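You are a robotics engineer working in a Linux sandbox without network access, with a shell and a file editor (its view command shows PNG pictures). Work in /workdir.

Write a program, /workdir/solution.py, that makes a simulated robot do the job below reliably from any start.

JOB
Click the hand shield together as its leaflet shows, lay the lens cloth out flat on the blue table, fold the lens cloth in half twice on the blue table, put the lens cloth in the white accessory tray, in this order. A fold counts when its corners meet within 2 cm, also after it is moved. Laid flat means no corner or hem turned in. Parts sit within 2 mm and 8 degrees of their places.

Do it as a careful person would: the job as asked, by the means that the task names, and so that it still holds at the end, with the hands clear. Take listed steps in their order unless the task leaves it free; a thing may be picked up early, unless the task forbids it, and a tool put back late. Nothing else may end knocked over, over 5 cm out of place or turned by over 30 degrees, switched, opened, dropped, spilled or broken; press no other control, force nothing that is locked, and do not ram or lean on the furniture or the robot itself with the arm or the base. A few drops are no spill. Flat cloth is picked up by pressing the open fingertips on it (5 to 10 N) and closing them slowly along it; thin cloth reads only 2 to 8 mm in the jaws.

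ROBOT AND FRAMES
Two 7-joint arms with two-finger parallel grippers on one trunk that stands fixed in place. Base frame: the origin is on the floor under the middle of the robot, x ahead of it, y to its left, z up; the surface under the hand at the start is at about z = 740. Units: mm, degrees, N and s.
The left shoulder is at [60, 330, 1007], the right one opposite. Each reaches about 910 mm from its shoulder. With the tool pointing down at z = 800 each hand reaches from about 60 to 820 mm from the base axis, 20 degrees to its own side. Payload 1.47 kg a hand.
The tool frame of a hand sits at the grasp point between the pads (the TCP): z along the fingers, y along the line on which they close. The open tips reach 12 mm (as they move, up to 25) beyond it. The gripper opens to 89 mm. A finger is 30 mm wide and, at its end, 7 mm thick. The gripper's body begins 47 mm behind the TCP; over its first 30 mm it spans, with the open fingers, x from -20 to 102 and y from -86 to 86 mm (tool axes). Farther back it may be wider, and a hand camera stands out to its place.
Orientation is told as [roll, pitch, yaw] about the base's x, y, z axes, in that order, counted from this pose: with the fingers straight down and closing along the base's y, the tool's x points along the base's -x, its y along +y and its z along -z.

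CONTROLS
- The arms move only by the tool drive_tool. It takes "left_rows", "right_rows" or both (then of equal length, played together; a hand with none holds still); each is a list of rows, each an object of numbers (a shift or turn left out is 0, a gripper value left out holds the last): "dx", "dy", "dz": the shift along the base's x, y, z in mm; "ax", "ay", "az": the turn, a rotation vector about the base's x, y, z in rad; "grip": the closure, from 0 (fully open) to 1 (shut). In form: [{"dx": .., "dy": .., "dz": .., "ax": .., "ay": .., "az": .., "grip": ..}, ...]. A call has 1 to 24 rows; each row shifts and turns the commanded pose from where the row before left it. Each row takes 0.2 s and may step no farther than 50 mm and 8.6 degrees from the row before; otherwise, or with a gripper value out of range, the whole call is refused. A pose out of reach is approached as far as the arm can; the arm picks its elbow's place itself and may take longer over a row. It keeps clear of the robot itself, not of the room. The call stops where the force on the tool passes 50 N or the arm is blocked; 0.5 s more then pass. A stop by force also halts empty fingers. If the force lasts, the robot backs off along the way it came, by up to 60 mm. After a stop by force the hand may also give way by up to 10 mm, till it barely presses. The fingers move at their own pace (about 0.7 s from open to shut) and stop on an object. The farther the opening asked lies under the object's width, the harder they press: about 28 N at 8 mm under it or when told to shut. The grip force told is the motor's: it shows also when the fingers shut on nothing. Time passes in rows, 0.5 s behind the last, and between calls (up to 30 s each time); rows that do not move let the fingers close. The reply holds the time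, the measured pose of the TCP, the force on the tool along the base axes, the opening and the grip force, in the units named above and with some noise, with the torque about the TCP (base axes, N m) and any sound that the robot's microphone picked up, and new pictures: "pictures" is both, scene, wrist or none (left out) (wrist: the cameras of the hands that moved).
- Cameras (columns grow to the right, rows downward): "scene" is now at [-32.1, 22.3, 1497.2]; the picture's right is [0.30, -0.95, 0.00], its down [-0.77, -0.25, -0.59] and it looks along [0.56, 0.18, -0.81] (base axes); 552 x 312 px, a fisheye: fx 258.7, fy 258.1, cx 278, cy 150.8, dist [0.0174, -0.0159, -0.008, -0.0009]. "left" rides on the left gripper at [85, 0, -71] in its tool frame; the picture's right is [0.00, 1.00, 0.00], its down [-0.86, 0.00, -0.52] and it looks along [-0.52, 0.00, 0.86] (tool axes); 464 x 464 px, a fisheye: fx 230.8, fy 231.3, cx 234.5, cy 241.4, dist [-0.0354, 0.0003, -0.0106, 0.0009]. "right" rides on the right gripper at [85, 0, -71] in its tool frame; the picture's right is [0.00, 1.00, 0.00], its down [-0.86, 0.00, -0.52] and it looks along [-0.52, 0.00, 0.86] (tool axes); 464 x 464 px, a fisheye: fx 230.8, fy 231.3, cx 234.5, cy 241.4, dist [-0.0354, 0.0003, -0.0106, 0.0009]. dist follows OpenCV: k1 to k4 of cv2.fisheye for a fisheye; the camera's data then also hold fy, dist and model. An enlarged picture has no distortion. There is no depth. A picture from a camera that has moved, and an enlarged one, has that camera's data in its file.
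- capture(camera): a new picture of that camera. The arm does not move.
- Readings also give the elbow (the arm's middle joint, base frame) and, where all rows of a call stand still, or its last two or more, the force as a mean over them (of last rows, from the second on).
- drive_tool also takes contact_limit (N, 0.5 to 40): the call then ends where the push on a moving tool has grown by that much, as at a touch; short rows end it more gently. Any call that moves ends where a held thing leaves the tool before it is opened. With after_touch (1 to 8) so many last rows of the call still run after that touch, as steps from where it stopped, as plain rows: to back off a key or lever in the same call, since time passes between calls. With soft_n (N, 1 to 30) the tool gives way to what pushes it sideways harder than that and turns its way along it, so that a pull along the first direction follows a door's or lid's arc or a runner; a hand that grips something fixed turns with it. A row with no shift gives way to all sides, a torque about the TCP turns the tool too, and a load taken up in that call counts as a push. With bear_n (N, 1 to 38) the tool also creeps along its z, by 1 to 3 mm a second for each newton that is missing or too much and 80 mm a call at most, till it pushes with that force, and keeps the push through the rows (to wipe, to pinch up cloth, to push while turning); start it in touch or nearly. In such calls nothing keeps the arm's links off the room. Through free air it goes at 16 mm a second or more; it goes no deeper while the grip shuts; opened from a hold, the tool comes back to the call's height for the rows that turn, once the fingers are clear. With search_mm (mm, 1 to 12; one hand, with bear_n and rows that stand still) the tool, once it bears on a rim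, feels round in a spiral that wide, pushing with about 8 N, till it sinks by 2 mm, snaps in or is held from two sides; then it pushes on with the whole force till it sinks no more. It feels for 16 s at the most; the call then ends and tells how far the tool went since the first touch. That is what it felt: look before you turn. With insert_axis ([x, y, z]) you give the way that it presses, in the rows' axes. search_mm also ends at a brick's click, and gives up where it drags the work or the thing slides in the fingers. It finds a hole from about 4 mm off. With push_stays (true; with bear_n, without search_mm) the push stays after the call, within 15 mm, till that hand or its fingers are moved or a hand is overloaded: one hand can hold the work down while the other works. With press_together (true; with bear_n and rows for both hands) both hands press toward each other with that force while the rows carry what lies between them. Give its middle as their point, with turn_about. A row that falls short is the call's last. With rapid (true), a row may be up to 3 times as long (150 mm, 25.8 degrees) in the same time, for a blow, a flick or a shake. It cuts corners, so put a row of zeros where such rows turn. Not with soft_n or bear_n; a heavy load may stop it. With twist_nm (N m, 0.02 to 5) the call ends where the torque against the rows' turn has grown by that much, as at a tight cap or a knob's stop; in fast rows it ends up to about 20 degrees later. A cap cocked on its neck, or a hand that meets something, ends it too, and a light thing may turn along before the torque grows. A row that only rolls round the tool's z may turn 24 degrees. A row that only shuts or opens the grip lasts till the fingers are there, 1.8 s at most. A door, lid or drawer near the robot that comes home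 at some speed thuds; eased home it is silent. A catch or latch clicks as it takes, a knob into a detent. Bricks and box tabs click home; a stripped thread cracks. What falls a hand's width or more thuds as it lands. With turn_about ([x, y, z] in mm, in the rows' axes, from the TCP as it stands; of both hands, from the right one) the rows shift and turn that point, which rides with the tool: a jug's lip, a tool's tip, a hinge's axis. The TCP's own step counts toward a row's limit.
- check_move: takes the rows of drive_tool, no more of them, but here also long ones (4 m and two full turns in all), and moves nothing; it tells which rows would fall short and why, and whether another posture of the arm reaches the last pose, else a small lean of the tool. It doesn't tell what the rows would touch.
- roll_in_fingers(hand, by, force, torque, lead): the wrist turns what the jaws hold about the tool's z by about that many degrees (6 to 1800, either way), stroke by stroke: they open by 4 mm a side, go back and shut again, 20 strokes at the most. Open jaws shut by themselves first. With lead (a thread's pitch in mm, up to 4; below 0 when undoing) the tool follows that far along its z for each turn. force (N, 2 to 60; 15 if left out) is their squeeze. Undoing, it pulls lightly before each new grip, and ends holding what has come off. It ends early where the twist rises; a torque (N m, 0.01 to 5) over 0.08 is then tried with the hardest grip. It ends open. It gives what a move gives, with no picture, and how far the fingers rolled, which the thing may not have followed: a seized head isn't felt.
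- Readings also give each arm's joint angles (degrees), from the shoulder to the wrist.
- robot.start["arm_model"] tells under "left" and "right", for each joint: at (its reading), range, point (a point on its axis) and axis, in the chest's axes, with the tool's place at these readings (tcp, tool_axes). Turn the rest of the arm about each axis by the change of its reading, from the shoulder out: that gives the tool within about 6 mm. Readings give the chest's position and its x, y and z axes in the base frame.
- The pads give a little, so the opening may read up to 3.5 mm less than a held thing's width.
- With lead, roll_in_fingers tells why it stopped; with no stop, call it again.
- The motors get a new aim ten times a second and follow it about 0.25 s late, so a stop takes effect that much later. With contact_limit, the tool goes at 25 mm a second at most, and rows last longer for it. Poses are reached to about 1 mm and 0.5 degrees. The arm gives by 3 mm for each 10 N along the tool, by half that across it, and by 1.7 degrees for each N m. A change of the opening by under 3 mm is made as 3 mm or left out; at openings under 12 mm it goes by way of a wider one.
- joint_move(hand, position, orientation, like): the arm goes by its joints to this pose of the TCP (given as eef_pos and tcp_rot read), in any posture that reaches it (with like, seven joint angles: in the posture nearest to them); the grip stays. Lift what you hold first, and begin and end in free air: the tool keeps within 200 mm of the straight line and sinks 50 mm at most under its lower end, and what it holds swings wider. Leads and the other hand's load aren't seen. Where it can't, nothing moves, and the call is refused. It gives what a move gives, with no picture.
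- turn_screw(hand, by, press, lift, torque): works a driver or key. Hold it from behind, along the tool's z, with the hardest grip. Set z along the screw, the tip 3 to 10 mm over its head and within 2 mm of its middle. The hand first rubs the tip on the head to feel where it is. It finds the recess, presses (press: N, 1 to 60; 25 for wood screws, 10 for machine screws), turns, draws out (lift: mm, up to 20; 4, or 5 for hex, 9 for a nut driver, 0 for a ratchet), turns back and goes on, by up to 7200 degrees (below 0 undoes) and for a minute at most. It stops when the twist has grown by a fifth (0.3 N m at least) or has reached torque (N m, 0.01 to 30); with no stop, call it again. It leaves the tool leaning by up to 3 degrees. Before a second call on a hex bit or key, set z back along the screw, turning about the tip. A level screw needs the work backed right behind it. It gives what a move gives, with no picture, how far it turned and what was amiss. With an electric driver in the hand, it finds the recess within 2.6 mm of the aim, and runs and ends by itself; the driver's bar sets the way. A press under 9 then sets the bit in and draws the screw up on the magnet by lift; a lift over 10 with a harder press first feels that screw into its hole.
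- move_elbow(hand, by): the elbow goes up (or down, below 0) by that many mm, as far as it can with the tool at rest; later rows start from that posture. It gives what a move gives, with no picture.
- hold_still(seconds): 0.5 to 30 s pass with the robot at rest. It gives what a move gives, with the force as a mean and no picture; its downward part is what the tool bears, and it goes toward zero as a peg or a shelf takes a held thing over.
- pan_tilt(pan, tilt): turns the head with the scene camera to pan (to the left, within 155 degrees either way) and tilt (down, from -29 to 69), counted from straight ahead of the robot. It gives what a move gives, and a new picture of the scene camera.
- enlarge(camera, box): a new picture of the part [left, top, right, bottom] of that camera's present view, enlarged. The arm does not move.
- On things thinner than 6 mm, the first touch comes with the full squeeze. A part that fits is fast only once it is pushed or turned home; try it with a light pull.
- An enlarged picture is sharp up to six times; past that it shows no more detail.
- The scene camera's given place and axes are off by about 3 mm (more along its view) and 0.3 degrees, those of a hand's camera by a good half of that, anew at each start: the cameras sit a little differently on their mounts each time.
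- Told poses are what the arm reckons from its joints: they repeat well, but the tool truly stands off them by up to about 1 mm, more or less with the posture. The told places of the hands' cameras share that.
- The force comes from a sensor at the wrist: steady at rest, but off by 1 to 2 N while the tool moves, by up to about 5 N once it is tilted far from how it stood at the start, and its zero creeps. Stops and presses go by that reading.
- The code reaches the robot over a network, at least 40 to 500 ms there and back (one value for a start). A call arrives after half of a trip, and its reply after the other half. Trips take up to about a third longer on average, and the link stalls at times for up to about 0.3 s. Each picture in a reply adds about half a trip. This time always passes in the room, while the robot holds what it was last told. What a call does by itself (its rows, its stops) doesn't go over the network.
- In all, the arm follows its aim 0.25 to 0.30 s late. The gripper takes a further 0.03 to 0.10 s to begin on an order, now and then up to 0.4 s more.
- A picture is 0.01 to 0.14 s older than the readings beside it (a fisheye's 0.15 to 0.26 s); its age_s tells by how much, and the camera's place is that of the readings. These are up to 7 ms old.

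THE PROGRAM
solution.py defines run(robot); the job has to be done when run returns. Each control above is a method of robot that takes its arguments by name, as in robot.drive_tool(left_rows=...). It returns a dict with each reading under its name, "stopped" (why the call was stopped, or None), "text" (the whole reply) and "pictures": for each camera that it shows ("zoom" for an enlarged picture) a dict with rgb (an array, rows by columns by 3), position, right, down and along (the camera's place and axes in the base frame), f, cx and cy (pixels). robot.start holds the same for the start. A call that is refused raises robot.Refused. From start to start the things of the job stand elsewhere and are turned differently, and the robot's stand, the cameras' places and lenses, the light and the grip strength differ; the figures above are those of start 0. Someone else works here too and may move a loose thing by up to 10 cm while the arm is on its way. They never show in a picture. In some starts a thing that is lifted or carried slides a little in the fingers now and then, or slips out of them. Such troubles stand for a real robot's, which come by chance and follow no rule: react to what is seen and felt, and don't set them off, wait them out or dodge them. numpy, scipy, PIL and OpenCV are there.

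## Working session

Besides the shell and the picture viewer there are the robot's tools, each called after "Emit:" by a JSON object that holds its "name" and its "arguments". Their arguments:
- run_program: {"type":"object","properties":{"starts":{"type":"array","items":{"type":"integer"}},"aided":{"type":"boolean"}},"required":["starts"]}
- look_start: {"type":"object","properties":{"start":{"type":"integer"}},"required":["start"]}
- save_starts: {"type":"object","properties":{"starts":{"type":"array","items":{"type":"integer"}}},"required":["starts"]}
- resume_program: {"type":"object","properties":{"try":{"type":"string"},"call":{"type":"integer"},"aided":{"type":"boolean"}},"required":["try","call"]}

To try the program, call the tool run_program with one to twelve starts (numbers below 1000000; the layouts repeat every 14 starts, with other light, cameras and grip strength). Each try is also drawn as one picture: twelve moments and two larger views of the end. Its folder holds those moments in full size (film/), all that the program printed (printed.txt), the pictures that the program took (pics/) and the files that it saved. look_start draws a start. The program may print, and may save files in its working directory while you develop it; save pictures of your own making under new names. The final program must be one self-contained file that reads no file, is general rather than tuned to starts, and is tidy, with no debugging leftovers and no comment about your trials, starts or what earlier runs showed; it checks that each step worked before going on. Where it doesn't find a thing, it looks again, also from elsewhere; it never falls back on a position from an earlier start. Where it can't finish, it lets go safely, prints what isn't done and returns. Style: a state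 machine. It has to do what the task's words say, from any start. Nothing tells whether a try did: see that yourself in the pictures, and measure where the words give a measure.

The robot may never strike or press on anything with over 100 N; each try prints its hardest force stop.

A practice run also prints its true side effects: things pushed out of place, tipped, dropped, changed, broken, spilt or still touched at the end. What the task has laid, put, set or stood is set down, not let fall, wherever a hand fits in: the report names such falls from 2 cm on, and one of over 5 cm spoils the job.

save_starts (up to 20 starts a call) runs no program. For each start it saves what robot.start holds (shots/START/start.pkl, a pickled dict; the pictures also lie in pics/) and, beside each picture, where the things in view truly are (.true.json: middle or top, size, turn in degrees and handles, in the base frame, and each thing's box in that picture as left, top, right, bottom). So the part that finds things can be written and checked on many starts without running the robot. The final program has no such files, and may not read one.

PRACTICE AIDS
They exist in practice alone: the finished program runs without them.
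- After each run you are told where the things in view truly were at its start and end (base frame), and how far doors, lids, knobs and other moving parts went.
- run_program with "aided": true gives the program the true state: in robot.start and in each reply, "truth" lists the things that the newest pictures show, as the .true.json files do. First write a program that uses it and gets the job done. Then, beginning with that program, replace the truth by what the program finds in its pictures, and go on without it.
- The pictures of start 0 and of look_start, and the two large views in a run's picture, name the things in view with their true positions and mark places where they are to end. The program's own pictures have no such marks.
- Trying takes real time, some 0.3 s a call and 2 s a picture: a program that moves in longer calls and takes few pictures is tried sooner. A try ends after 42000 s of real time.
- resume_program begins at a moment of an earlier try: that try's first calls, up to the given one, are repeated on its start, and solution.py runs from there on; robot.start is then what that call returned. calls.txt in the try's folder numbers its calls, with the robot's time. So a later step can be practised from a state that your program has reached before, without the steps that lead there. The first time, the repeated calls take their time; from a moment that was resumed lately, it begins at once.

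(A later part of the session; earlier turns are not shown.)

```bash
cd /workdir; cat dev/core.py dev/tray.py dev/top.py
```

```text
import math
from collections import Counter
from contextlib import suppress
from enum import Enum

import cv2
import numpy as np
from scipy import interpolate, ndimage, optimize
from scipy.spatial.transform import Rotation

DOWN = np.diag([-1.0, 1.0, -1.0])
UP = np.array([0.0, 0.0, 1.0])
CAMERA_IN_TOOL = np.array([85.0, 0.0, -71.0])
STILL = [{}, {}]
TABLE = 740.0


class Trouble(Exception):
    """A step did not work."""


class Slip(Trouble):
    """What a hand held has left it."""


# ---------------------------------------------------------------- geometry

def unit(v):
    v = np.asarray(v, float)
    return v / max(np.linalg.norm(v), 1e-9)


def length(v):
    return float(np.linalg.norm(v))


def at(xy, z):
    return np.array([xy[0], xy[1], z], float)


def heading(degrees):
    return np.array([math.cos(math.radians(degrees)), math.sin(math.radians(degrees))])


def bearing(v):
    return math.degrees(math.atan2(v[1], v[0]))


def wrap(degrees, period=360.0):
    return (degrees + period / 2) % period - period / 2


def turn(axis, degrees):
    return Rotation.from_rotvec(unit(axis) * math.radians(degrees)).as_matrix()


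def rotvec(matrix):
    return Rotation.from_matrix(matrix).as_rotvec()


def tool(yaw, lean=0.0, toward=0.0):
    """Fingers down, turned by yaw, then leant so that they point toward a bearing."""
    return turn(at(heading(toward - 90), 0), lean) @ turn(UP, yaw) @ DOWN


def frame(along, closing):
    """The tool's axes from the way the fingers point and the line on which they close."""
    z = unit(along)
    y = unit(closing - z * np.dot(closing, z))
    return np.column_stack([np.cross(y, z), y, z])


def angles_of(axes):
    return [float(a) for a in Rotation.from_matrix(axes @ DOWN.T).as_euler("xyz", degrees=True)]


def grip_for(opening):
    return float(np.clip(1 - opening / 88.8, 0, 1))


class Pose:
    """Where a thing is: its origin and its axes."""

    def __init__(self, origin, axes=np.eye(3)):
        self.origin, self.axes = np.array(origin, float), axes

    @property
    def yaw(self):
        return bearing(self.axes[:, 0])

    @property
    def tilt(self):
        return math.degrees(math.acos(np.clip(self.axes[2, 2], -1, 1)))

    def __call__(self, points):
        return self.origin + np.asarray(points, float) @ self.axes.T

    def __matmul__(self, other):
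        return Pose(self(other.origin), self.axes @ other.axes)

    def inverse(self):
        return Pose(-self.origin @ self.axes, self.axes.T)

    def nudged(self, by):
        """Shifted (mm) and turned (degrees) along its own axes."""
        return self @ Pose(by[:3], Rotation.from_rotvec(by[3:], degrees=True).as_matrix())


def level(xy, z, yaw):
    return Pose(at(xy, z), turn(UP, yaw))


# ---------------------------------------------------------------- cameras

def project(pic, points):
    d = np.asarray(points, float) - pic["position"]
    x, y, z = d @ pic["right"], d @ pic["down"], d @ pic["along"]
    if pic.get("model") == "fisheye":
        r = np.maximum(np.hypot(x, y), 1e-9)
        t = np.arctan2(r, z)
        s = t * np.polyval(np.r_[pic["dist"][::-1], 1], t * t) / r
    else:
        s = 1 / np.maximum(z, 1e-6)
    return np.stack([pic["cx"] + pic["f"] * x * s, pic["cy"] + pic.get("fy", pic["f"]) * y * s], -1)


def rays(pic, pixels):
    pixels = np.asarray(pixels, float)
    x = (pixels[..., 0] - pic["cx"]) / pic["f"]
    y = (pixels[..., 1] - pic["cy"]) / pic.get("fy", pic["f"])
    z = np.ones_like(x)
    if pic.get("model") == "fisheye":
        r = np.maximum(np.hypot(x, y), 1e-9)
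        t = r.copy()
        for _ in range(8):
            t = r / np.polyval(np.r_[pic["dist"][::-1], 1], np.minimum(t, 1.5) ** 2)
        x, y, z = x * np.sin(t) / r, y * np.sin(t) / r, np.cos(t)
    d = x[..., None] * pic["right"] + y[..., None] * pic["down"] + z[..., None] * pic["along"]
    return d / np.linalg.norm(d, axis=-1, keepdims=True)


def on_plane(pic, pixels, z):
    d = rays(pic, pixels)
    return pic["position"] + d * ((z - pic["position"][2]) / d[..., 2])[..., None]


def mounted(pic, hand):
    """A hand camera's data with the tool at this pose."""
    return dict(pic, position=hand(CAMERA_IN_TOOL), right=hand.axes[:, 1],
                down=hand.axes @ [-0.856, 0, -0.517], along=hand.axes @ [-0.517, 0, 0.856])


def box_round(pic, points):
    """The part of the picture that holds these points."""
    pixels = project(pic, points)
    height, width = pic["rgb"].shape[:2]
    low = np.clip(pixels.min(0), 0, [width - 20, height - 20])
    high = np.clip(pixels.max(0), low + 20, [width, height])
    return [int(low[0]), int(low[1]), int(high[0]), int(high[1])]


def square(centre, half, z):
    return np.array([[centre[0] + a * half, centre[1] + b * half, z] for a in (-1, 0, 1) for b in (-1, 0, 1)])


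class Plan:
    """A picture redrawn on a level plane as seen from above: rows run along x, columns along y."""

    def __init__(self, pic, centre, half, z, step=1.0):
        self.pic, self.z, self.step = pic, z, step
        half = np.broadcast_to(half, 2)
        self.origin = np.asarray(centre[:2], float) - half
        i, j = np.mgrid[:int(2 * half[0] / step) + 1, :int(2 * half[1] / step) + 1]
        self.x, self.y = self.origin[0] + i * step, self.origin[1] + j * step
        pixels = project(pic, np.dstack([self.x, self.y, np.full(i.shape, z)])).astype(np.float32)
        height, width = pic["rgb"].shape[:2]
        self.seen = (pixels >= 0).all(2) & (pixels[..., 0] <= width - 1) & (pixels[..., 1] <= height - 1)
        self.rgb = cv2.remap(np.ascontiguousarray(pic["rgb"]), pixels[..., 0], pixels[..., 1], cv2.INTER_LINEAR)

    def place(self, cells):
        """Base x, y of (column, row) cells."""
        return self.origin + np.asarray(cells, float)[..., ::-1] * self.step

    def cell(self, xy):
        return ((np.asarray(xy, float)[..., :2] - self.origin) / self.step)[..., ::-1]


# ---------------------------------------------------------------- arms

class Kinematics:
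    """The arm's own model: where the tool is for given joints, and the reverse."""

    def __init__(self, model, chest, chest_axes):
        axes = np.array(chest_axes, float).T
        self.zero = np.radians(model["at"])
        self.limits = np.radians(model["range"])
        self.points = np.array(model["point"]) @ axes.T + chest
        self.axes = np.array([unit(axes @ a) for a in model["axis"]])
        self.tcp = axes @ model["tcp"] + chest
        self.tool = axes @ np.array(model["tool_axes"]).T
        self.shoulder = self.points[0]

    def forward(self, joints):
        spin, shift = np.eye(3), np.zeros(3)
        points, axes = [], []
        turns = Rotation.from_rotvec(self.axes * (joints - self.zero)[:, None]).as_matrix()
        for point, axis, step in zip(self.points, self.axes, turns):
            points.append(spin @ point + shift)
            axes.append(spin @ axis)
            shift = shift + spin @ (point - step @ point)
            spin = spin @ step
        return spin @ self.tcp + shift, spin @ self.tool, np.array(points), np.array(axes)

    def solve(self, position, axes, seed):
        """Joints near the seed that reach the pose, or None."""
        joints = np.array(seed, float)
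        for _ in range(60):
            p, r, points, joint_axes = self.forward(joints)
            error = np.r_[(position - p) / 300, rotvec(axes @ r.T)]
            if length(error) < 1e-3:
                return joints
            jacobian = np.vstack([np.cross(joint_axes, p - points).T / 300, joint_axes.T])
            step = jacobian.T @ np.linalg.solve(jacobian @ jacobian.T + 2e-3 * np.eye(6), error)
            joints = joints + step * min(1, 0.4 / max(np.abs(step).max(), 1e-9))
        return None

    def margin(self, joints):
        """Degrees left to the nearest joint limit or to the stretched elbow."""
        room = np.minimum(joints - self.limits[:, 0], self.limits[:, 1] - joints)
        return float(min(np.degrees(room).min(), np.degrees(joints[3]) - 22))

    def posture(self, position, axes):
        """Elbow-up joints for the pose, or None."""
        reach = position - self.shoulder
        first = math.radians(bearing(reach)) * self.axes[0][2]
        best = None
        for last in (-2.0, 0.0, 2.0):
            joints = self.solve(position, axes, [first, 0.3, 0, 1.7, 0, 1.2, last])
            if joints is not None:
                joints[6] = wrap(joints[6], 2 * math.pi)
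                cost = abs(joints[2]) + abs(joints[4])
                if self.margin(joints) > 0 and (best is None or cost < best[0]):
                    best = cost, joints
        return None if best is None else best[1]

    def ease(self, hand):
        """The margin of the joints with the tool at this pose."""
        joints = self.posture(hand.origin, hand.axes)
        return -1.0 if joints is None else self.margin(joints)


class Arm:
    """One arm with its camera. It keeps track of the commanded pose, from which drive_tool's rows count."""

    def __init__(self, rig, name):
        start = rig.robot.start
        self.rig, self.name, self.side = rig, name, 1 if name == "left" else -1
        self.model = Kinematics(start["arm_model"][name], np.array(start["chest position"]), start["chest axes"])
        self.lens, self.eye, self.gains = None, CAMERA_IN_TOOL, np.ones(3)
        self.sync()

    def reading(self, key):
        return self.rig.last[f"{self.name}_{key}"]

    @property
    def position(self):
        return np.array(self.reading("eef_pos"), float)

    @property
    def axes(self):
        return Rotation.from_euler("xyz", self.reading("tcp_rot"), degrees=True).as_matrix() @ DOWN

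    @property
    def pose(self):
        return Pose(self.position, self.axes)

    @property
    def joints(self):
        return np.radians(self.reading("joint angles"))

    @property
    def opening(self):
        return float(self.reading("grip_width"))

    @property
    def force(self):
        return np.array(self.reading("wrist_force"), float)

    @property
    def torque(self):
        return 1000 * np.array(self.reading("torque"), float)

    def holds(self, width):
        return abs(self.opening - width) < 4.5 and self.reading("grasp_force") > 6

    @property
    def loaded(self):
        return self.opening > 15 and self.reading("grasp_force") > 6

    def sync(self):
        self.aim, self.aim_axes = self.position, self.axes

    def rows(self, position=None, axes=None, opening=None, speed=240.0, count=None):
        """Rows for a straight move from the commanded pose, which is moved on to its end."""
        position = self.aim if position is None else np.asarray(position, float)
        axes = self.aim_axes if axes is None else axes
        shift, spin = position - self.aim, rotvec(axes @ self.aim_axes.T)
        count = count or max(1, math.ceil(length(shift) / (0.2 * speed)), math.ceil(length(spin) / 0.145))
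        row = dict(zip(("dx", "dy", "dz", "ax", "ay", "az"), map(float, np.r_[shift, spin] / count)))
        if opening is not None:
            row["grip"] = grip_for(opening)
        self.aim, self.aim_axes = position.copy(), axes
        return [dict(row) for _ in range(count)]

    def drive(self, rows, **options):
        return self.rig.drive({self: rows}, **options)

    def move(self, position=None, axes=None, opening=None, speed=240.0, **options):
        return self.drive(self.rows(position, axes, opening, speed), **options)

    def home_in(self, goal):
        """Correct the command until the readings show the goal, along the tool's x."""
        for _ in range(3):
            way = goal.axes[:, 0]
            miss = (goal.origin - self.position) @ way
            if abs(miss) < 0.6:
                return
            self.drive(self.rows(self.aim + 0.7 * miss * way) + STILL)

    def feel(self, position, limit=4.0):
        """Move slowly; tells whether the tool touched something on the way."""
        return bool(self.move(position, speed=25, contact_limit=limit)["stopped"])

    def travel(self, position, axes, opening=None):
        """Go through free air to a pose, by the joints where a straight move would wind up the wrist."""
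        position = np.asarray(position, float)
        goal = self.model.posture(position, axes)
        if goal is None:
            raise Trouble(f"the {self.name} hand does not reach {np.round(position)}")
        if np.abs(goal - self.joints)[[2, 4]].max() > 1.2 or not self.passable(position, axes):
            self.move(at(self.aim, max(self.aim[2], 910)))
            self.aim, self.aim_axes = at(position, max(position[2], 910)), axes
            self.rig.call([self], "joint_move", hand=self.name, position=self.aim.tolist(),
                          orientation=angles_of(axes), like=np.degrees(goal).tolist())
            self.sync()
        self.drive(self.rows(position, axes, opening) + STILL)

    def passable(self, position, axes):
        """Whether the joints keep off their limits on the straight way to a pose."""
        joints, spin = self.joints, rotvec(axes @ self.aim_axes.T)
        count = max(1, math.ceil(length(position - self.aim) / 120), math.ceil(length(spin) / 0.5))
        for s in np.arange(1, count + 1) / count:
            joints = self.model.solve(self.aim + s * (position - self.aim),
                                      Rotation.from_rotvec(s * spin).as_matrix() @ self.aim_axes, joints)
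            if joints is None or self.model.margin(joints) < 3:
                return False
        return True

    def park(self):
        self.travel([330, 480 * self.side, 1020], tool(180))

    def look(self, points=None):
        """A picture of the hand's camera, enlarged round the points if there are any."""
        if points is None:
            pic = self.rig.capture(self.name)
        else:
            pic = self.rig.enlarge(self.name, box_round(mounted(self.lens, self.pose), points))
        return dict(pic, position=self.pose(self.eye), rgb=np.minimum(pic["rgb"] * self.gains, 255).astype(np.uint8))


class Rig:
    """The robot with its two arms and its latest readings."""

    def __init__(self, robot):
        self.robot, self.last, self.snapped = robot, robot.start, False
        self.arms = self.left, self.right = Arm(self, "left"), Arm(self, "right")

    def note(self, reply):
        self.last = {**self.last, **reply}
        self.snapped |= "snap" in reply["text"]
        return reply

    def call(self, arms, control, **arguments):
        """Use a control that moves these arms."""
        try:
            return self.note(getattr(self.robot, control)(**arguments))
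        except self.robot.Refused as refusal:
            for arm in arms:
                arm.sync()
            raise Trouble(str(refusal)) from refusal

    def drive(self, plan, **options):
        """Play rows for one or both arms. Any stop but an expected touch is a Trouble."""
        count = max(len(rows) for rows in plan.values())
        plan = {arm: rows + [{}] * (count - len(rows)) for arm, rows in plan.items()}
        for first in range(0, count, 24):
            part = {f"{arm.name}_rows": rows[first:first + 24] for arm, rows in plan.items()}
            reply = self.call(plan, "drive_tool", **part, **options)
            if reply["stopped"]:
                break
        for arm in plan:
            if reply["stopped"] or "bear_n" in options or length(arm.aim - arm.position) > 12 + length(arm.force):
                arm.sync()
        if reply["stopped"] and not ("contact_limit" in options and "changed by" in reply["stopped"]):
            raise (Slip if "left the tool" in reply["stopped"] else Trouble)(reply["stopped"])
        return reply

    def capture(self, camera):
        return self.robot.capture(camera=camera)["pictures"][camera]

    def enlarge(self, camera, box):
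        return self.robot.enlarge(camera=camera, box=box)["pictures"]["zoom"]


# ---------------------------------------------------------------- the tray and the free part of the table

def unblue(rgb):
    r, _, b = shades(rgb)
    return np.minimum(r - b, 0)


def blue(rgb):
    r, g, b = shades(rgb)
    return (b > 1.25 * r + 4) & (b > g)


def white(rgb):
    high, low = shades(rgb).max(0), shades(rgb).min(0)
    return (high - low < 0.2 * high) & (high > 90)


TRAY = Model("white tray", unblue, [slab(220, 220, 0, 30)])


class Zone:
    """The free part of the table: u counts from a finger's width inside its front edge, v from the left edge of the board."""

    def __init__(self, arm, shell):
        guess = shell.mean(0)[:2] + [-234, 114]
        for offset in ((140, 170), (110, 110), (150, 240)):
            plan = Plan(look_over(arm, guess + offset, 350), guess + [130, 120], 250, TABLE, 2.0)
            free = biggest(ndimage.binary_opening((blue(plan.rgb) | yellow(plan.rgb)) & plan.seen, iterations=2))
            if free.sum() * plan.step ** 2 > 70000:
                front = np.median(plan.x[free.argmax(0), 0][free.sum(0) > 100])
                beside = free.any(1) & (np.abs(plan.x[:, 0] - front - 200) < 140)
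                edge_y = np.percentile(plan.y[0, free.argmax(1)][beside], 60)
                self.origin = np.array([front + 7, max(edge_y - 2, shell[:, 1].max() + 5)])
                if length(self.origin - guess) < 130:
                    return
        raise Trouble("the free part of the table is not in sight")

    def __call__(self, u, v, height=None):
        return self.origin + [u, v] if height is None else at(self.origin + [u, v], TABLE + height)


class Tray:
    """The tray stands close to the cloth, so it is slid aside by its rim while the cloth is spread."""

    def __init__(self, rig, zone):
        self.arm, self.zone = rig.left, zone
        self.home = self.pose = None
        self.aside = level(zone(130, 512), TABLE, 0)

    def find(self):
        """Measure where the tray stands, and give the picture."""
        guess = self.zone(190, 440) if self.pose is None else self.pose.origin[:2]
        for offset in ((0, -40), (-40, 40), (20, -130)):
            pic = look_over(self.arm, guess + offset, 330)
            plan = Plan(pic, self.zone(230, 450), (228, 260), TABLE + 22, 2.0)
            off_leaflet = (plan.x < self.zone(375, 0)[0]) | (plan.y > self.zone(0, 330)[1])
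            mask = biggest(ndimage.binary_opening(white(plan.rgb) & plan.seen & off_leaflet))
            if hull(mask).sum() * plan.step ** 2 > 30000:
                corners = oblong(plan, mask)
                rough = level(corners.mean(0), TABLE, wrap(bearing(corners[1] - corners[0]), 90))
                pose, share = TRAY.fit(pic, rough, reaches=(14, 8, 6))
                if share > 0.6:
                    self.pose = pose
                    return pic
        raise Trouble("the tray is not in sight")

    def stands_at(self, goal):
        return length(self.pose.origin - goal.origin) < 12 and abs(wrap(self.pose.yaw - goal.yaw, 90)) < 7

    def slide_to(self, goal):
        """Take the tray by its right rim and slide it until it is seen to stand at the goal."""
        arm = self.arm
        for _ in range(4):
            self.find()
            if self.stands_at(goal):
                self.home = self.home or self.pose
                return
            grasp, release = (Pose(pose([0, -107.5, 38]), tool(pose.yaw + 180)) for pose in (self.pose, goal))
            arm.travel(grasp.origin + 90 * UP, grasp.axes, 36)
            arm.move(grasp.origin + 32 * UP)
            if not arm.feel(grasp.origin, 6.0):
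                arm.move(opening=0)
            if 1.5 < arm.opening < 15:
                self.home = self.home or self.pose
                arm.move(release.origin, release.axes, speed=120)
                self.pose = goal
            arm.drive(arm.rows(opening=30) + arm.rows(arm.aim + 85 * UP))
        raise Trouble("the tray does not slide to its place")

    def distance(self, points):
        """How far points lie outside the tray's rim, or inside it if below zero."""
        return np.abs((points - self.pose.origin[:2]) @ self.pose.axes[:2, :2]).max(-1) - TRAY.size[0] / 2


# ---------------------------------------------------------------- the job

SHIELD_STATES = "PREPARE SURVEY_BOARD FIND_PART STAND_GRIP_UP PICK_PART LINE_UP SEAT_PART CHECK_PART CLEAR_HANDS".split()
CLOTH_STATES = "JUDGE_CLOTH SPREAD_CLOTH LAY_BACK TURN_CLOTH SLIDE_CLOTH FOLD_ONCE FOLD_AGAIN STOW_CLOTH FREE_CLOTH".split()
State = Enum("State", SHIELD_STATES + ["MAKE_ROOM"] + CLOTH_STATES + ["RETURN_TRAY", "WITHDRAW", "DONE"])
CLOTH_STEPS = ("lay the lens cloth out flat", "fold it in half", "fold it in half again", "put it in the tray")
PATIENCE = 2600.0


class Job:
    """The state machine. Each state is the method of its name, which gives the next state or raises a Trouble."""

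    def __init__(self, robot):
        self.rig = Rig(robot)
        self.shield = self.tray = self.cloth = None
        self.troubles = Counter()
        self.tries = self.rounds = self.slides = self.cloth_steps = 0
        self.passes, self.open_corner = [], None

    def run(self):
        state = State.PREPARE
        while state is not State.DONE:
            try:
                state = getattr(self, state.name.lower())()
            except (Trouble, self.rig.robot.Refused) as trouble:
                print(f"{state.name}: {trouble}")
                self.troubles[state] += 1
                state = self.recover(state)
        undone = self.undone()
        print("Not done: " + "; ".join(undone) if undone else "The job is done.")

    def recover(self, state):
        """The state that follows a trouble."""
        if state.name in SHIELD_STATES:
            if self.troubles.total() > 14:
                return State.WITHDRAW
            if state is State.PREPARE:
                return state
            again = state in (State.LINE_UP, State.SEAT_PART) and self.shield.holding and not self.rig.snapped
            return State.LINE_UP if again and self.tries < 3 else State.CLEAR_HANDS
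        if state.name in CLOTH_STATES:
            lost = max(self.troubles[State.JUDGE_CLOTH], self.troubles[State.FREE_CLOTH]) > 5
            return State.RETURN_TRAY if lost else State.FREE_CLOTH
        if self.troubles[state] < 3:
            return state
        return {State.MAKE_ROOM: State.RETURN_TRAY, State.RETURN_TRAY: State.WITHDRAW, State.WITHDRAW: State.DONE}[state]

    def undone(self):
        steps = [f"put in the {part.model.name}" for part in (self.shield.todo if self.shield else PARTS)]
        steps += CLOTH_STEPS[self.cloth_steps:]
        if self.tray and self.tray.home and not self.tray.stands_at(self.tray.home):
            steps.append("put the tray back")
        return steps

    # ---- the hand shield

    def prepare(self):
        for arm in self.rig.arms:
            calibrate(arm)
        self.shield = Shield(self.rig)
        self.shield.helper.park()
        return State.SURVEY_BOARD

    def survey_board(self):
        if self.troubles.total() >= 9:
            return State.WITHDRAW
        self.shield.survey()
        self.shield.check()
        return self.next_part()

    def next_part(self):
        return State.FIND_PART if self.shield.todo else State.MAKE_ROOM

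    def find_part(self):
        self.shield.find()
        return State.STAND_GRIP_UP if self.shield.part.model is GRIP and self.shield.found.tilt > 45 else State.PICK_PART

    def stand_grip_up(self):
        self.shield.stand_up()
        return State.SURVEY_BOARD

    def pick_part(self):
        self.tries = 0
        return State.SEAT_PART if self.shield.pick() else State.LINE_UP

    def line_up(self):
        tries, self.tries = self.tries, 3
        if not self.shield.size_up():
            raise Trouble("the part has slid in the fingers")
        self.shield.line_up()
        self.tries = tries + 1
        self.shield.enter()
        return State.SEAT_PART

    def seat_part(self):
        self.shield.seat()
        return State.CHECK_PART

    def check_part(self):
        if not self.shield.check():
            raise Trouble("the part does not sit in its place")
        return self.next_part()

    def clear_hands(self):
        shield = self.shield
        for arm in (shield.arm, shield.helper):
            if arm.loaded and not self.rig.snapped and not (arm is shield.arm and shield.helper.loaded):
                shield.put_back(arm)
            elif arm.position[2] < 1000:
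                shield.let_go(arm)
            if arm is shield.helper or shield.helper.loaded:
                arm.park()
        return State.SURVEY_BOARD

    # ---- the lens cloth

    def make_room(self):
        rig = self.rig
        rig.right.park()
        if self.cloth is None:
            zone = Zone(rig.left, self.shield.outline)
            self.tray = Tray(rig, zone)
            self.cloth = Cloth(rig, zone, self.tray)
        self.tray.slide_to(self.tray.aside)
        return State.JUDGE_CLOTH

    def judge_cloth(self):
        """Look at the cloth and choose what brings it nearer to lying flat."""
        cloth, self.cloth_steps = self.cloth, 0
        if self.rig.last["t"] > PATIENCE:
            return State.RETURN_TRAY
        cloth.survey()
        cloth.slack = min(len(self.passes), 4)
        self.troubles[State.JUDGE_CLOTH] = self.troubles[State.FREE_CLOTH] = 0
        if cloth.spread_out and not cloth.placed and self.slides < 4:
            return State.SLIDE_CLOTH
        self.slides = 0
        if cloth.flat:
            self.cloth_steps = 1
            return State.FOLD_ONCE
        if not cloth.spread_out or len(self.passes) >= 6:
            return State.SPREAD_CLOTH
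        laid = [State.LAY_BACK] * (1 if cloth.side_turned_in else 2)
        return State.TURN_CLOTH if self.passes[-len(laid):] == laid else State.LAY_BACK

    def spread_cloth(self):
        toward, self.open_corner = self.open_corner, None
        self.rounds, self.passes = self.rounds + 1, []
        self.cloth.trail(self.rounds % 2 == 0, toward)
        self.cloth.take_tail()
        self.cloth.take_next_corner()
        self.cloth.spread()
        return State.JUDGE_CLOTH

    def lay_back(self):
        self.passes.append(State.LAY_BACK)
        self.cloth.lay_back(dab=self.passes[-2:] == 2 * [State.LAY_BACK])
        return State.JUDGE_CLOTH

    def turn_cloth(self):
        self.passes.append(State.TURN_CLOTH)
        self.cloth.turn_round()
        return State.JUDGE_CLOTH

    def slide_cloth(self):
        self.slides += 1
        self.cloth.slide()
        return State.JUDGE_CLOTH

    def fold_once(self):
        self.passes = []
        self.cloth.fold_once()
        self.open_corner = 135
        self.cloth.survey()
        if not self.cloth.halved:
            raise Trouble("the halves do not lie on each other")
        self.cloth_steps = 2
        return State.FOLD_AGAIN

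    def fold_again(self):
        self.cloth.fold_again()
        self.tray.slide_to(self.tray.aside)
        self.cloth.survey()
        if not self.cloth.quartered:
            raise Trouble("the quarters do not lie on each other")
        self.cloth_steps = 3
        return State.STOW_CLOTH

    def stow_cloth(self):
        self.cloth.stow()
        self.open_corner = -45
        if not self.cloth.stowed:
            raise Trouble("the cloth does not lie folded in the tray")
        self.cloth_steps = 4
        return State.RETURN_TRAY

    def free_cloth(self):
        self.cloth.set_down()
        return State.JUDGE_CLOTH

    def return_tray(self):
        if self.tray and self.tray.home:
            self.tray.slide_to(self.tray.home)
        return State.WITHDRAW

    def withdraw(self):
        for arm in self.rig.arms:
            if arm.position[2] < TABLE + 120:
                arm.drive(arm.rows(opening=min(arm.opening + 12, 88)) + arm.rows(arm.aim + 90 * UP))
            arm.park()
        return State.DONE


def run(robot):
    Job(robot).run()
```

```bash
cd /workdir; cat dev/cloth0.py
```

```text
# ---------------------------------------------------------------- seeing the cloth

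SIDE = 300.0


def yellow(rgb):
    r, g, b = shades(rgb)
    return (g - b > 0.16 * g + 4) & (g > 0.7 * r) & (r > 0.95 * g) & ((g - b > 0.36 * g) | (r > 245))


def across(way):
    """A quarter turn to the right."""
    return np.array([way[1], -way[0]])


class Shape:
    """The cloth's outline in a plan."""

    def __init__(self, plan, allowed=True, glare=6.0):
        self.plan = plan
        r, g, b = shades(plan.rgb)
        washed_out = (r - b > -8) & (np.minimum(r, g) > max(205, 0.94 * np.percentile(g, 98))) & (glare > 10)
        sure = biggest(ndimage.binary_opening((yellow(plan.rgb) | washed_out) & plan.seen & allowed, iterations=2))
        pale = (((r - b > 4) & (g > 0.7 * r)) | (np.minimum(r, g) > 248)) & plan.seen & allowed
        self.mask = ndimage.binary_fill_holes(ndimage.binary_dilation(sure, iterations=int(glare / plan.step), mask=pale | sure))
        self.area = self.mask.sum() * plan.step ** 2
        if self.area < 200:
            raise Trouble("the cloth is not in view")
        contours = cv2.findContours(self.mask.astype(np.uint8), cv2.RETR_EXTERNAL, cv2.CHAIN_APPROX_NONE)[0]
        self.outline = plan.place(max(contours, key=len)[:, 0])
        self.middle = self.centre_of(self.mask)

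    def centre_of(self, mask):
        return np.array([self.plan.x[mask].mean(), self.plan.y[mask].mean()])

    def within(self, point, radius):
        return self.mask & (np.hypot(self.plan.x - point[0], self.plan.y - point[1]) < radius)

    def extreme(self, way, near=(0, 0), radius=np.inf):
        """The point of the outline that lies farthest along a way."""
        distance = np.linalg.norm(self.outline - near, axis=1)
        points = self.outline[distance <= max(radius, distance.min() + 10)]
        return points[np.argmax(points @ way)]

    def inward(self, tip):
        return unit(self.centre_of(self.within(tip, 45)) - tip)

    def gap(self, point):
        """How far a point lies outside the cloth."""
        return max(0.0, -cv2.pointPolygonTest(self.outline.astype(np.float32), tuple(map(float, point)), True))

    def rectangle(self):
        """The corners of the rectangle on which the sides lie: near right, near left, far left, far right."""
        slant = wrap(cv2.minAreaRect(self.outline.astype(np.float32))[2], 90)
        for _ in range(3):
            axes = np.array([heading(slant), heading(slant + 90)])
            local = (self.outline - self.middle) @ axes.T
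            ends, turns, weights = np.zeros((2, 2)), [], []
            for k, j in np.ndindex(2, 2):
                along, out = local[:, 1 - k], local[:, k]
                side = (np.abs(along) < 0.7 * np.abs(along).max()) & ((2 * j - 1) * out > 0.5 * ((2 * j - 1) * out).max())
                if side.sum() < 10:
                    raise Trouble("the cloth has no four sides")
                ends[k, j] = np.median(out[side])
                turns.append(np.polyfit(along[side], out[side], 1)[0] * (2 * k - 1))
                weights.append(float(side.sum()) ** 2)
            slant += math.degrees(np.average(turns, weights=weights))
        return np.array([self.middle + [ends[0, i], ends[1, j]] @ axes for i, j in ((0, 0), (0, 1), (1, 1), (1, 0))])

    def misfit(self, corners):
        """How far the cloth stays short of a rectangle's corners and sides, and how far it sticks out of it."""
        sides = [self.gap(a + s * (b - a)) for a, b in zip(corners, np.roll(corners, 1, 0)) for s in np.linspace(0.15, 0.85, 12)]
        out = -min(cv2.pointPolygonTest(corners.astype(np.float32), tuple(map(float, p)), True) for p in self.outline[::3])
        return max(self.gap(corner) for corner in corners), max(sides), out

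    def middles(self, corners):
        """The points of the right and the left side that lie halfway between the near and the far hem."""
        axes = np.array([unit(corners[3] - corners[0]), unit(corners[1] - corners[0])])
        ahead, aside = axes @ (self.outline - corners[0]).T
        depth, width, _ = measures(corners)
        points = []
        for inside in (aside, width - aside):
            lane = np.abs(inside - 30) < 15
            half = (np.median(ahead[lane & (ahead < depth / 2)]) + np.median(ahead[lane & (ahead > depth / 2)])) / 2
            points.append(corners[0] + [half, np.median(aside[(np.abs(ahead - half) < 25) & (inside < 40)])] @ axes)
        return points

    def foothold(self, target, opening, yaw, lean, allowed):
        """The place nearest to the target at which the low edges of both fingertips stand on the cloth."""
        plan = self.plan
        reach = int((opening / 2 + 16) / plan.step)
        grid = np.moveaxis(np.mgrid[-reach:reach + 1, -reach:reach + 1], 0, 2) * plan.step
        ahead, aside = grid @ heading(yaw - 180) * np.sign(lean), grid @ heading(yaw + 90)
        cost = np.where(self.mask & allowed, np.hypot(plan.x - target[0], plan.y - target[1]), np.inf)
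        for finger in (aside - opening / 2, -aside - opening / 2):
            sole = ((ahead >= -2) & (ahead <= 6) & (finger >= -2) & (finger <= 7)).astype(np.float32)
            cover = cv2.filter2D(self.mask.astype(np.float32), -1, sole / sole.sum(), borderType=cv2.BORDER_CONSTANT)
            cost += 90 * np.maximum(0.92 - cover, 0)
        cell = np.unravel_index(cost.argmin(), cost.shape)
        if np.isinf(cost[cell]):
            raise Trouble("the fingertips find no room on the cloth")
        return np.array([plan.x[cell], plan.y[cell]])


def measures(corners):
    """A rectangle's depth, width and slant."""
    return length(corners[3] - corners[0]), length(corners[1] - corners[0]), bearing(corners[3] - corners[0])


def hem_near(pic, point, outward):
    """Where a close picture shows the hem that passes near a point."""
    outs, asides = np.arange(-14, 14, 0.2), np.arange(-16, 17.0)
    spots = at(point, TABLE + 1.5) + outs[:, None, None] * at(outward, 0) + asides[:, None] * at(across(outward), 0)
    r, _, b = (shade.reshape(spots.shape[:2]) for shade in colours(pic, spots.reshape(-1, 3)))
    fall = -ndimage.gaussian_filter1d(r - b, 2, axis=0, order=1)
    out = np.median(outs[fall.argmax(0)])
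    return point + out * outward if np.median(fall.max(0)) > 3 and abs(out) < 9 else point


# ---------------------------------------------------------------- handling cloth

TIP = 25.0
WRIST_REACH = 622.0


def stance(tip, yaw, lean=0.0, toward=0.0):
    """How a hand stands: the middle of its fingertips, its yaw, and its lean as a vector."""
    return np.r_[tip, yaw, lean * heading(toward)]


def shifted(place, dx=0.0, dy=0.0, dz=0.0):
    return place + [dx, dy, dz, 0, 0, 0]


def axes_at(place):
    return tool(place[3], length(place[4:]), bearing(place[4:]))


def azimuth(arm, point):
    return bearing(np.asarray(point[:2]) - arm.model.shoulder[:2])


def wrist_distance(arm, tip, along):
    flange = tip - 272 * along - arm.model.shoulder
    return length(flange - 76 * unit(flange - along * (flange @ along)))


def pose_at(arm, place):
    """The tool's position and axes for a stance, leant outward as far as the reach asks for."""
    best = None
    for extra in range(70):
        axes = axes_at(place + np.r_[0, 0, 0, 0, extra * heading(azimuth(arm, place))])
        distance = wrist_distance(arm, place[:3], axes[:, 2])
        if best is None or distance < best[0] - 0.3:
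            best = distance, axes
        if distance <= WRIST_REACH:
            break
    return place[:3] - TIP * best[1][:, 2], best[1]


def tip_of(arm):
    return arm.aim + TIP * arm.aim_axes[:, 2]


def stance_from(tip, axes, yaw):
    """The stance with these axes, its yaw told within half a turn of this one."""
    lean, toward = math.degrees(math.acos(min(1, -axes[2, 2]))), bearing(axes[:, 2])
    upright = turn(at(heading(toward - 90), 0), -lean) @ axes[:, 0]
    return stance(tip, yaw + wrap(bearing(upright) + 180 - yaw), lean, toward)


def stance_of(arm, yaw=230.0):
    return stance_from(tip_of(arm), arm.aim_axes, yaw)


def footing(arm, contact, yaw, lean):
    """The stance in which the low edge of the fingertips stands on the contact. A positive lean raises the camera."""
    def leant(by):
        return stance(at(contact, TABLE) + 14 * np.sign(by) * tool(yaw, by, yaw - 180)[:, 0], yaw, by, yaw - 180)

    while 0 < lean < 48 and wrist_distance(arm, leant(lean)[:3], axes_at(leant(lean))[:, 2]) > WRIST_REACH - 1:
        lean += 1
    return leant(lean)


def follow(paths, speed=220.0, opening=None, **options):
    """Take each hand through its stances, the hands in step."""
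    plan = {arm: [] for arm in paths}
    last = {arm: stance_of(arm, path[0][3]) for arm, path in paths.items()}
    for goals in zip(*paths.values()):
        legs = {arm: goal - last[arm] for arm, goal in zip(paths, goals)}
        count = max(math.ceil(max(length(leg[:3]) / (0.2 * speed), length(leg[3:]) / 7.8, 1)) for leg in legs.values())
        for share in np.arange(1, count + 1) / count:
            poses = {arm: pose_at(arm, last[arm] + share * leg) for arm, leg in legs.items()}
            parts = max(math.ceil(max(length(position - arm.aim) / 49.5, length(rotvec(axes @ arm.aim_axes.T)) / 0.148, 1))
                        for arm, (position, axes) in poses.items())
            for arm, pose in poses.items():
                plan[arm] += arm.rows(*pose, opening, count=parts)
        last = dict(zip(paths, goals))
    return next(iter(paths)).rig.drive(plan, **options)


def poised(place, opening, height=4.0):
    """The stance that holds the opened fingertips so high over their place; they shorten as they open."""
    short = TIP - np.interp(opening, [0, 28, 51, 63, 75, 88], [24.7, 25.2, 22.9, 20.6, 17.6, 12.6])
    return shifted(place, *(short * axes_at(place)[:, 2] + height * UP))


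def press(arms, force, rows=3 * [{}]):
    """Bear down on the table while the rows play."""
    arms[0].rig.drive({arm: rows for arm in arms}, bear_n=force, insert_axis=[0, 0, -1])


def reaches(arm, point):
    """Whether the hand can stand on a point of the table."""
    place = footing(arm, point, 180 + azimuth(arm, point), 47)
    return wrist_distance(arm, place[:3], axes_at(place)[:, 2]) <= WRIST_REACH + 3


def has_cloth(arm):
    return 0.25 < arm.opening < 20 and arm.reading("grasp_force") > 1


def settle(places, opening):
    """Bring the opened fingertips down to just over their places."""
    follow({arm: [poised(place, opening, 28), poised(place, opening)] for arm, place in places.items()}, opening=opening)


def shut(arms):
    arms[0].rig.drive({arm: [{"grip": 1.0}, {}] for arm in arms})


def pinch(places, opening, firmly=False):
    """Press the open fingertips on the cloth, close them along it and lift a little: the hands that have got too little."""
    arms = list(places)
    settle(places, opening)
    press(arms, 8)
    with suppress(Slip):
        shut(arms)
        weak = [arm for arm in arms if arm.opening > 0.25 and arm.reading("grasp_force") < 6]
        if firmly and weak:
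            shut(weak)
        arms[0].rig.drive({arm: arm.rows(arm.aim + 12 * UP, count=2) for arm in arms})
    for arm in arms:
        arm.sync()
    return [arm for arm in arms if arm.opening < 1.2]


def rub(arm, place, opening, shift, spin=0.0):
    """Press lightly on the cloth with open fingers, and move what they stand on."""
    follow({arm: [shifted(place, dz=60)]}, opening=opening)
    settle({arm: place}, opening)
    press([arm], 3)
    press([arm], 3, arm.rows(arm.aim + at(shift, 0), turn(UP, spin) @ arm.aim_axes, speed=90 if length(shift) > 20 else 25) + STILL[:1])
    arm.move(arm.aim + 35 * UP)


def let_go(arms, opening=26.0):
    """Open a little, draw the fingers off along themselves and rise."""
    arms[0].rig.drive({arm: arm.rows(opening=opening) + [{}] + arm.rows(arm.aim - 30 * arm.aim_axes[:, 2], speed=80)
                       + arm.rows(arm.aim + 40 * UP) for arm in arms})


def look_over(arm, point, height):
    """Hold the hand's camera high over a point."""
    for lean in (6, 12, 20, 28, 36):
        axes = tool(180, lean, 0)
        position = at(point, TABLE + height) - axes @ CAMERA_IN_TOOL + [0.7 * height * math.tan(math.radians(8 - lean)), 0, 0]
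        if wrist_distance(arm, position + TIP * axes[:, 2], axes[:, 2]) <= WRIST_REACH:
            break
    arm.travel(position, axes)
    return arm.look()
```

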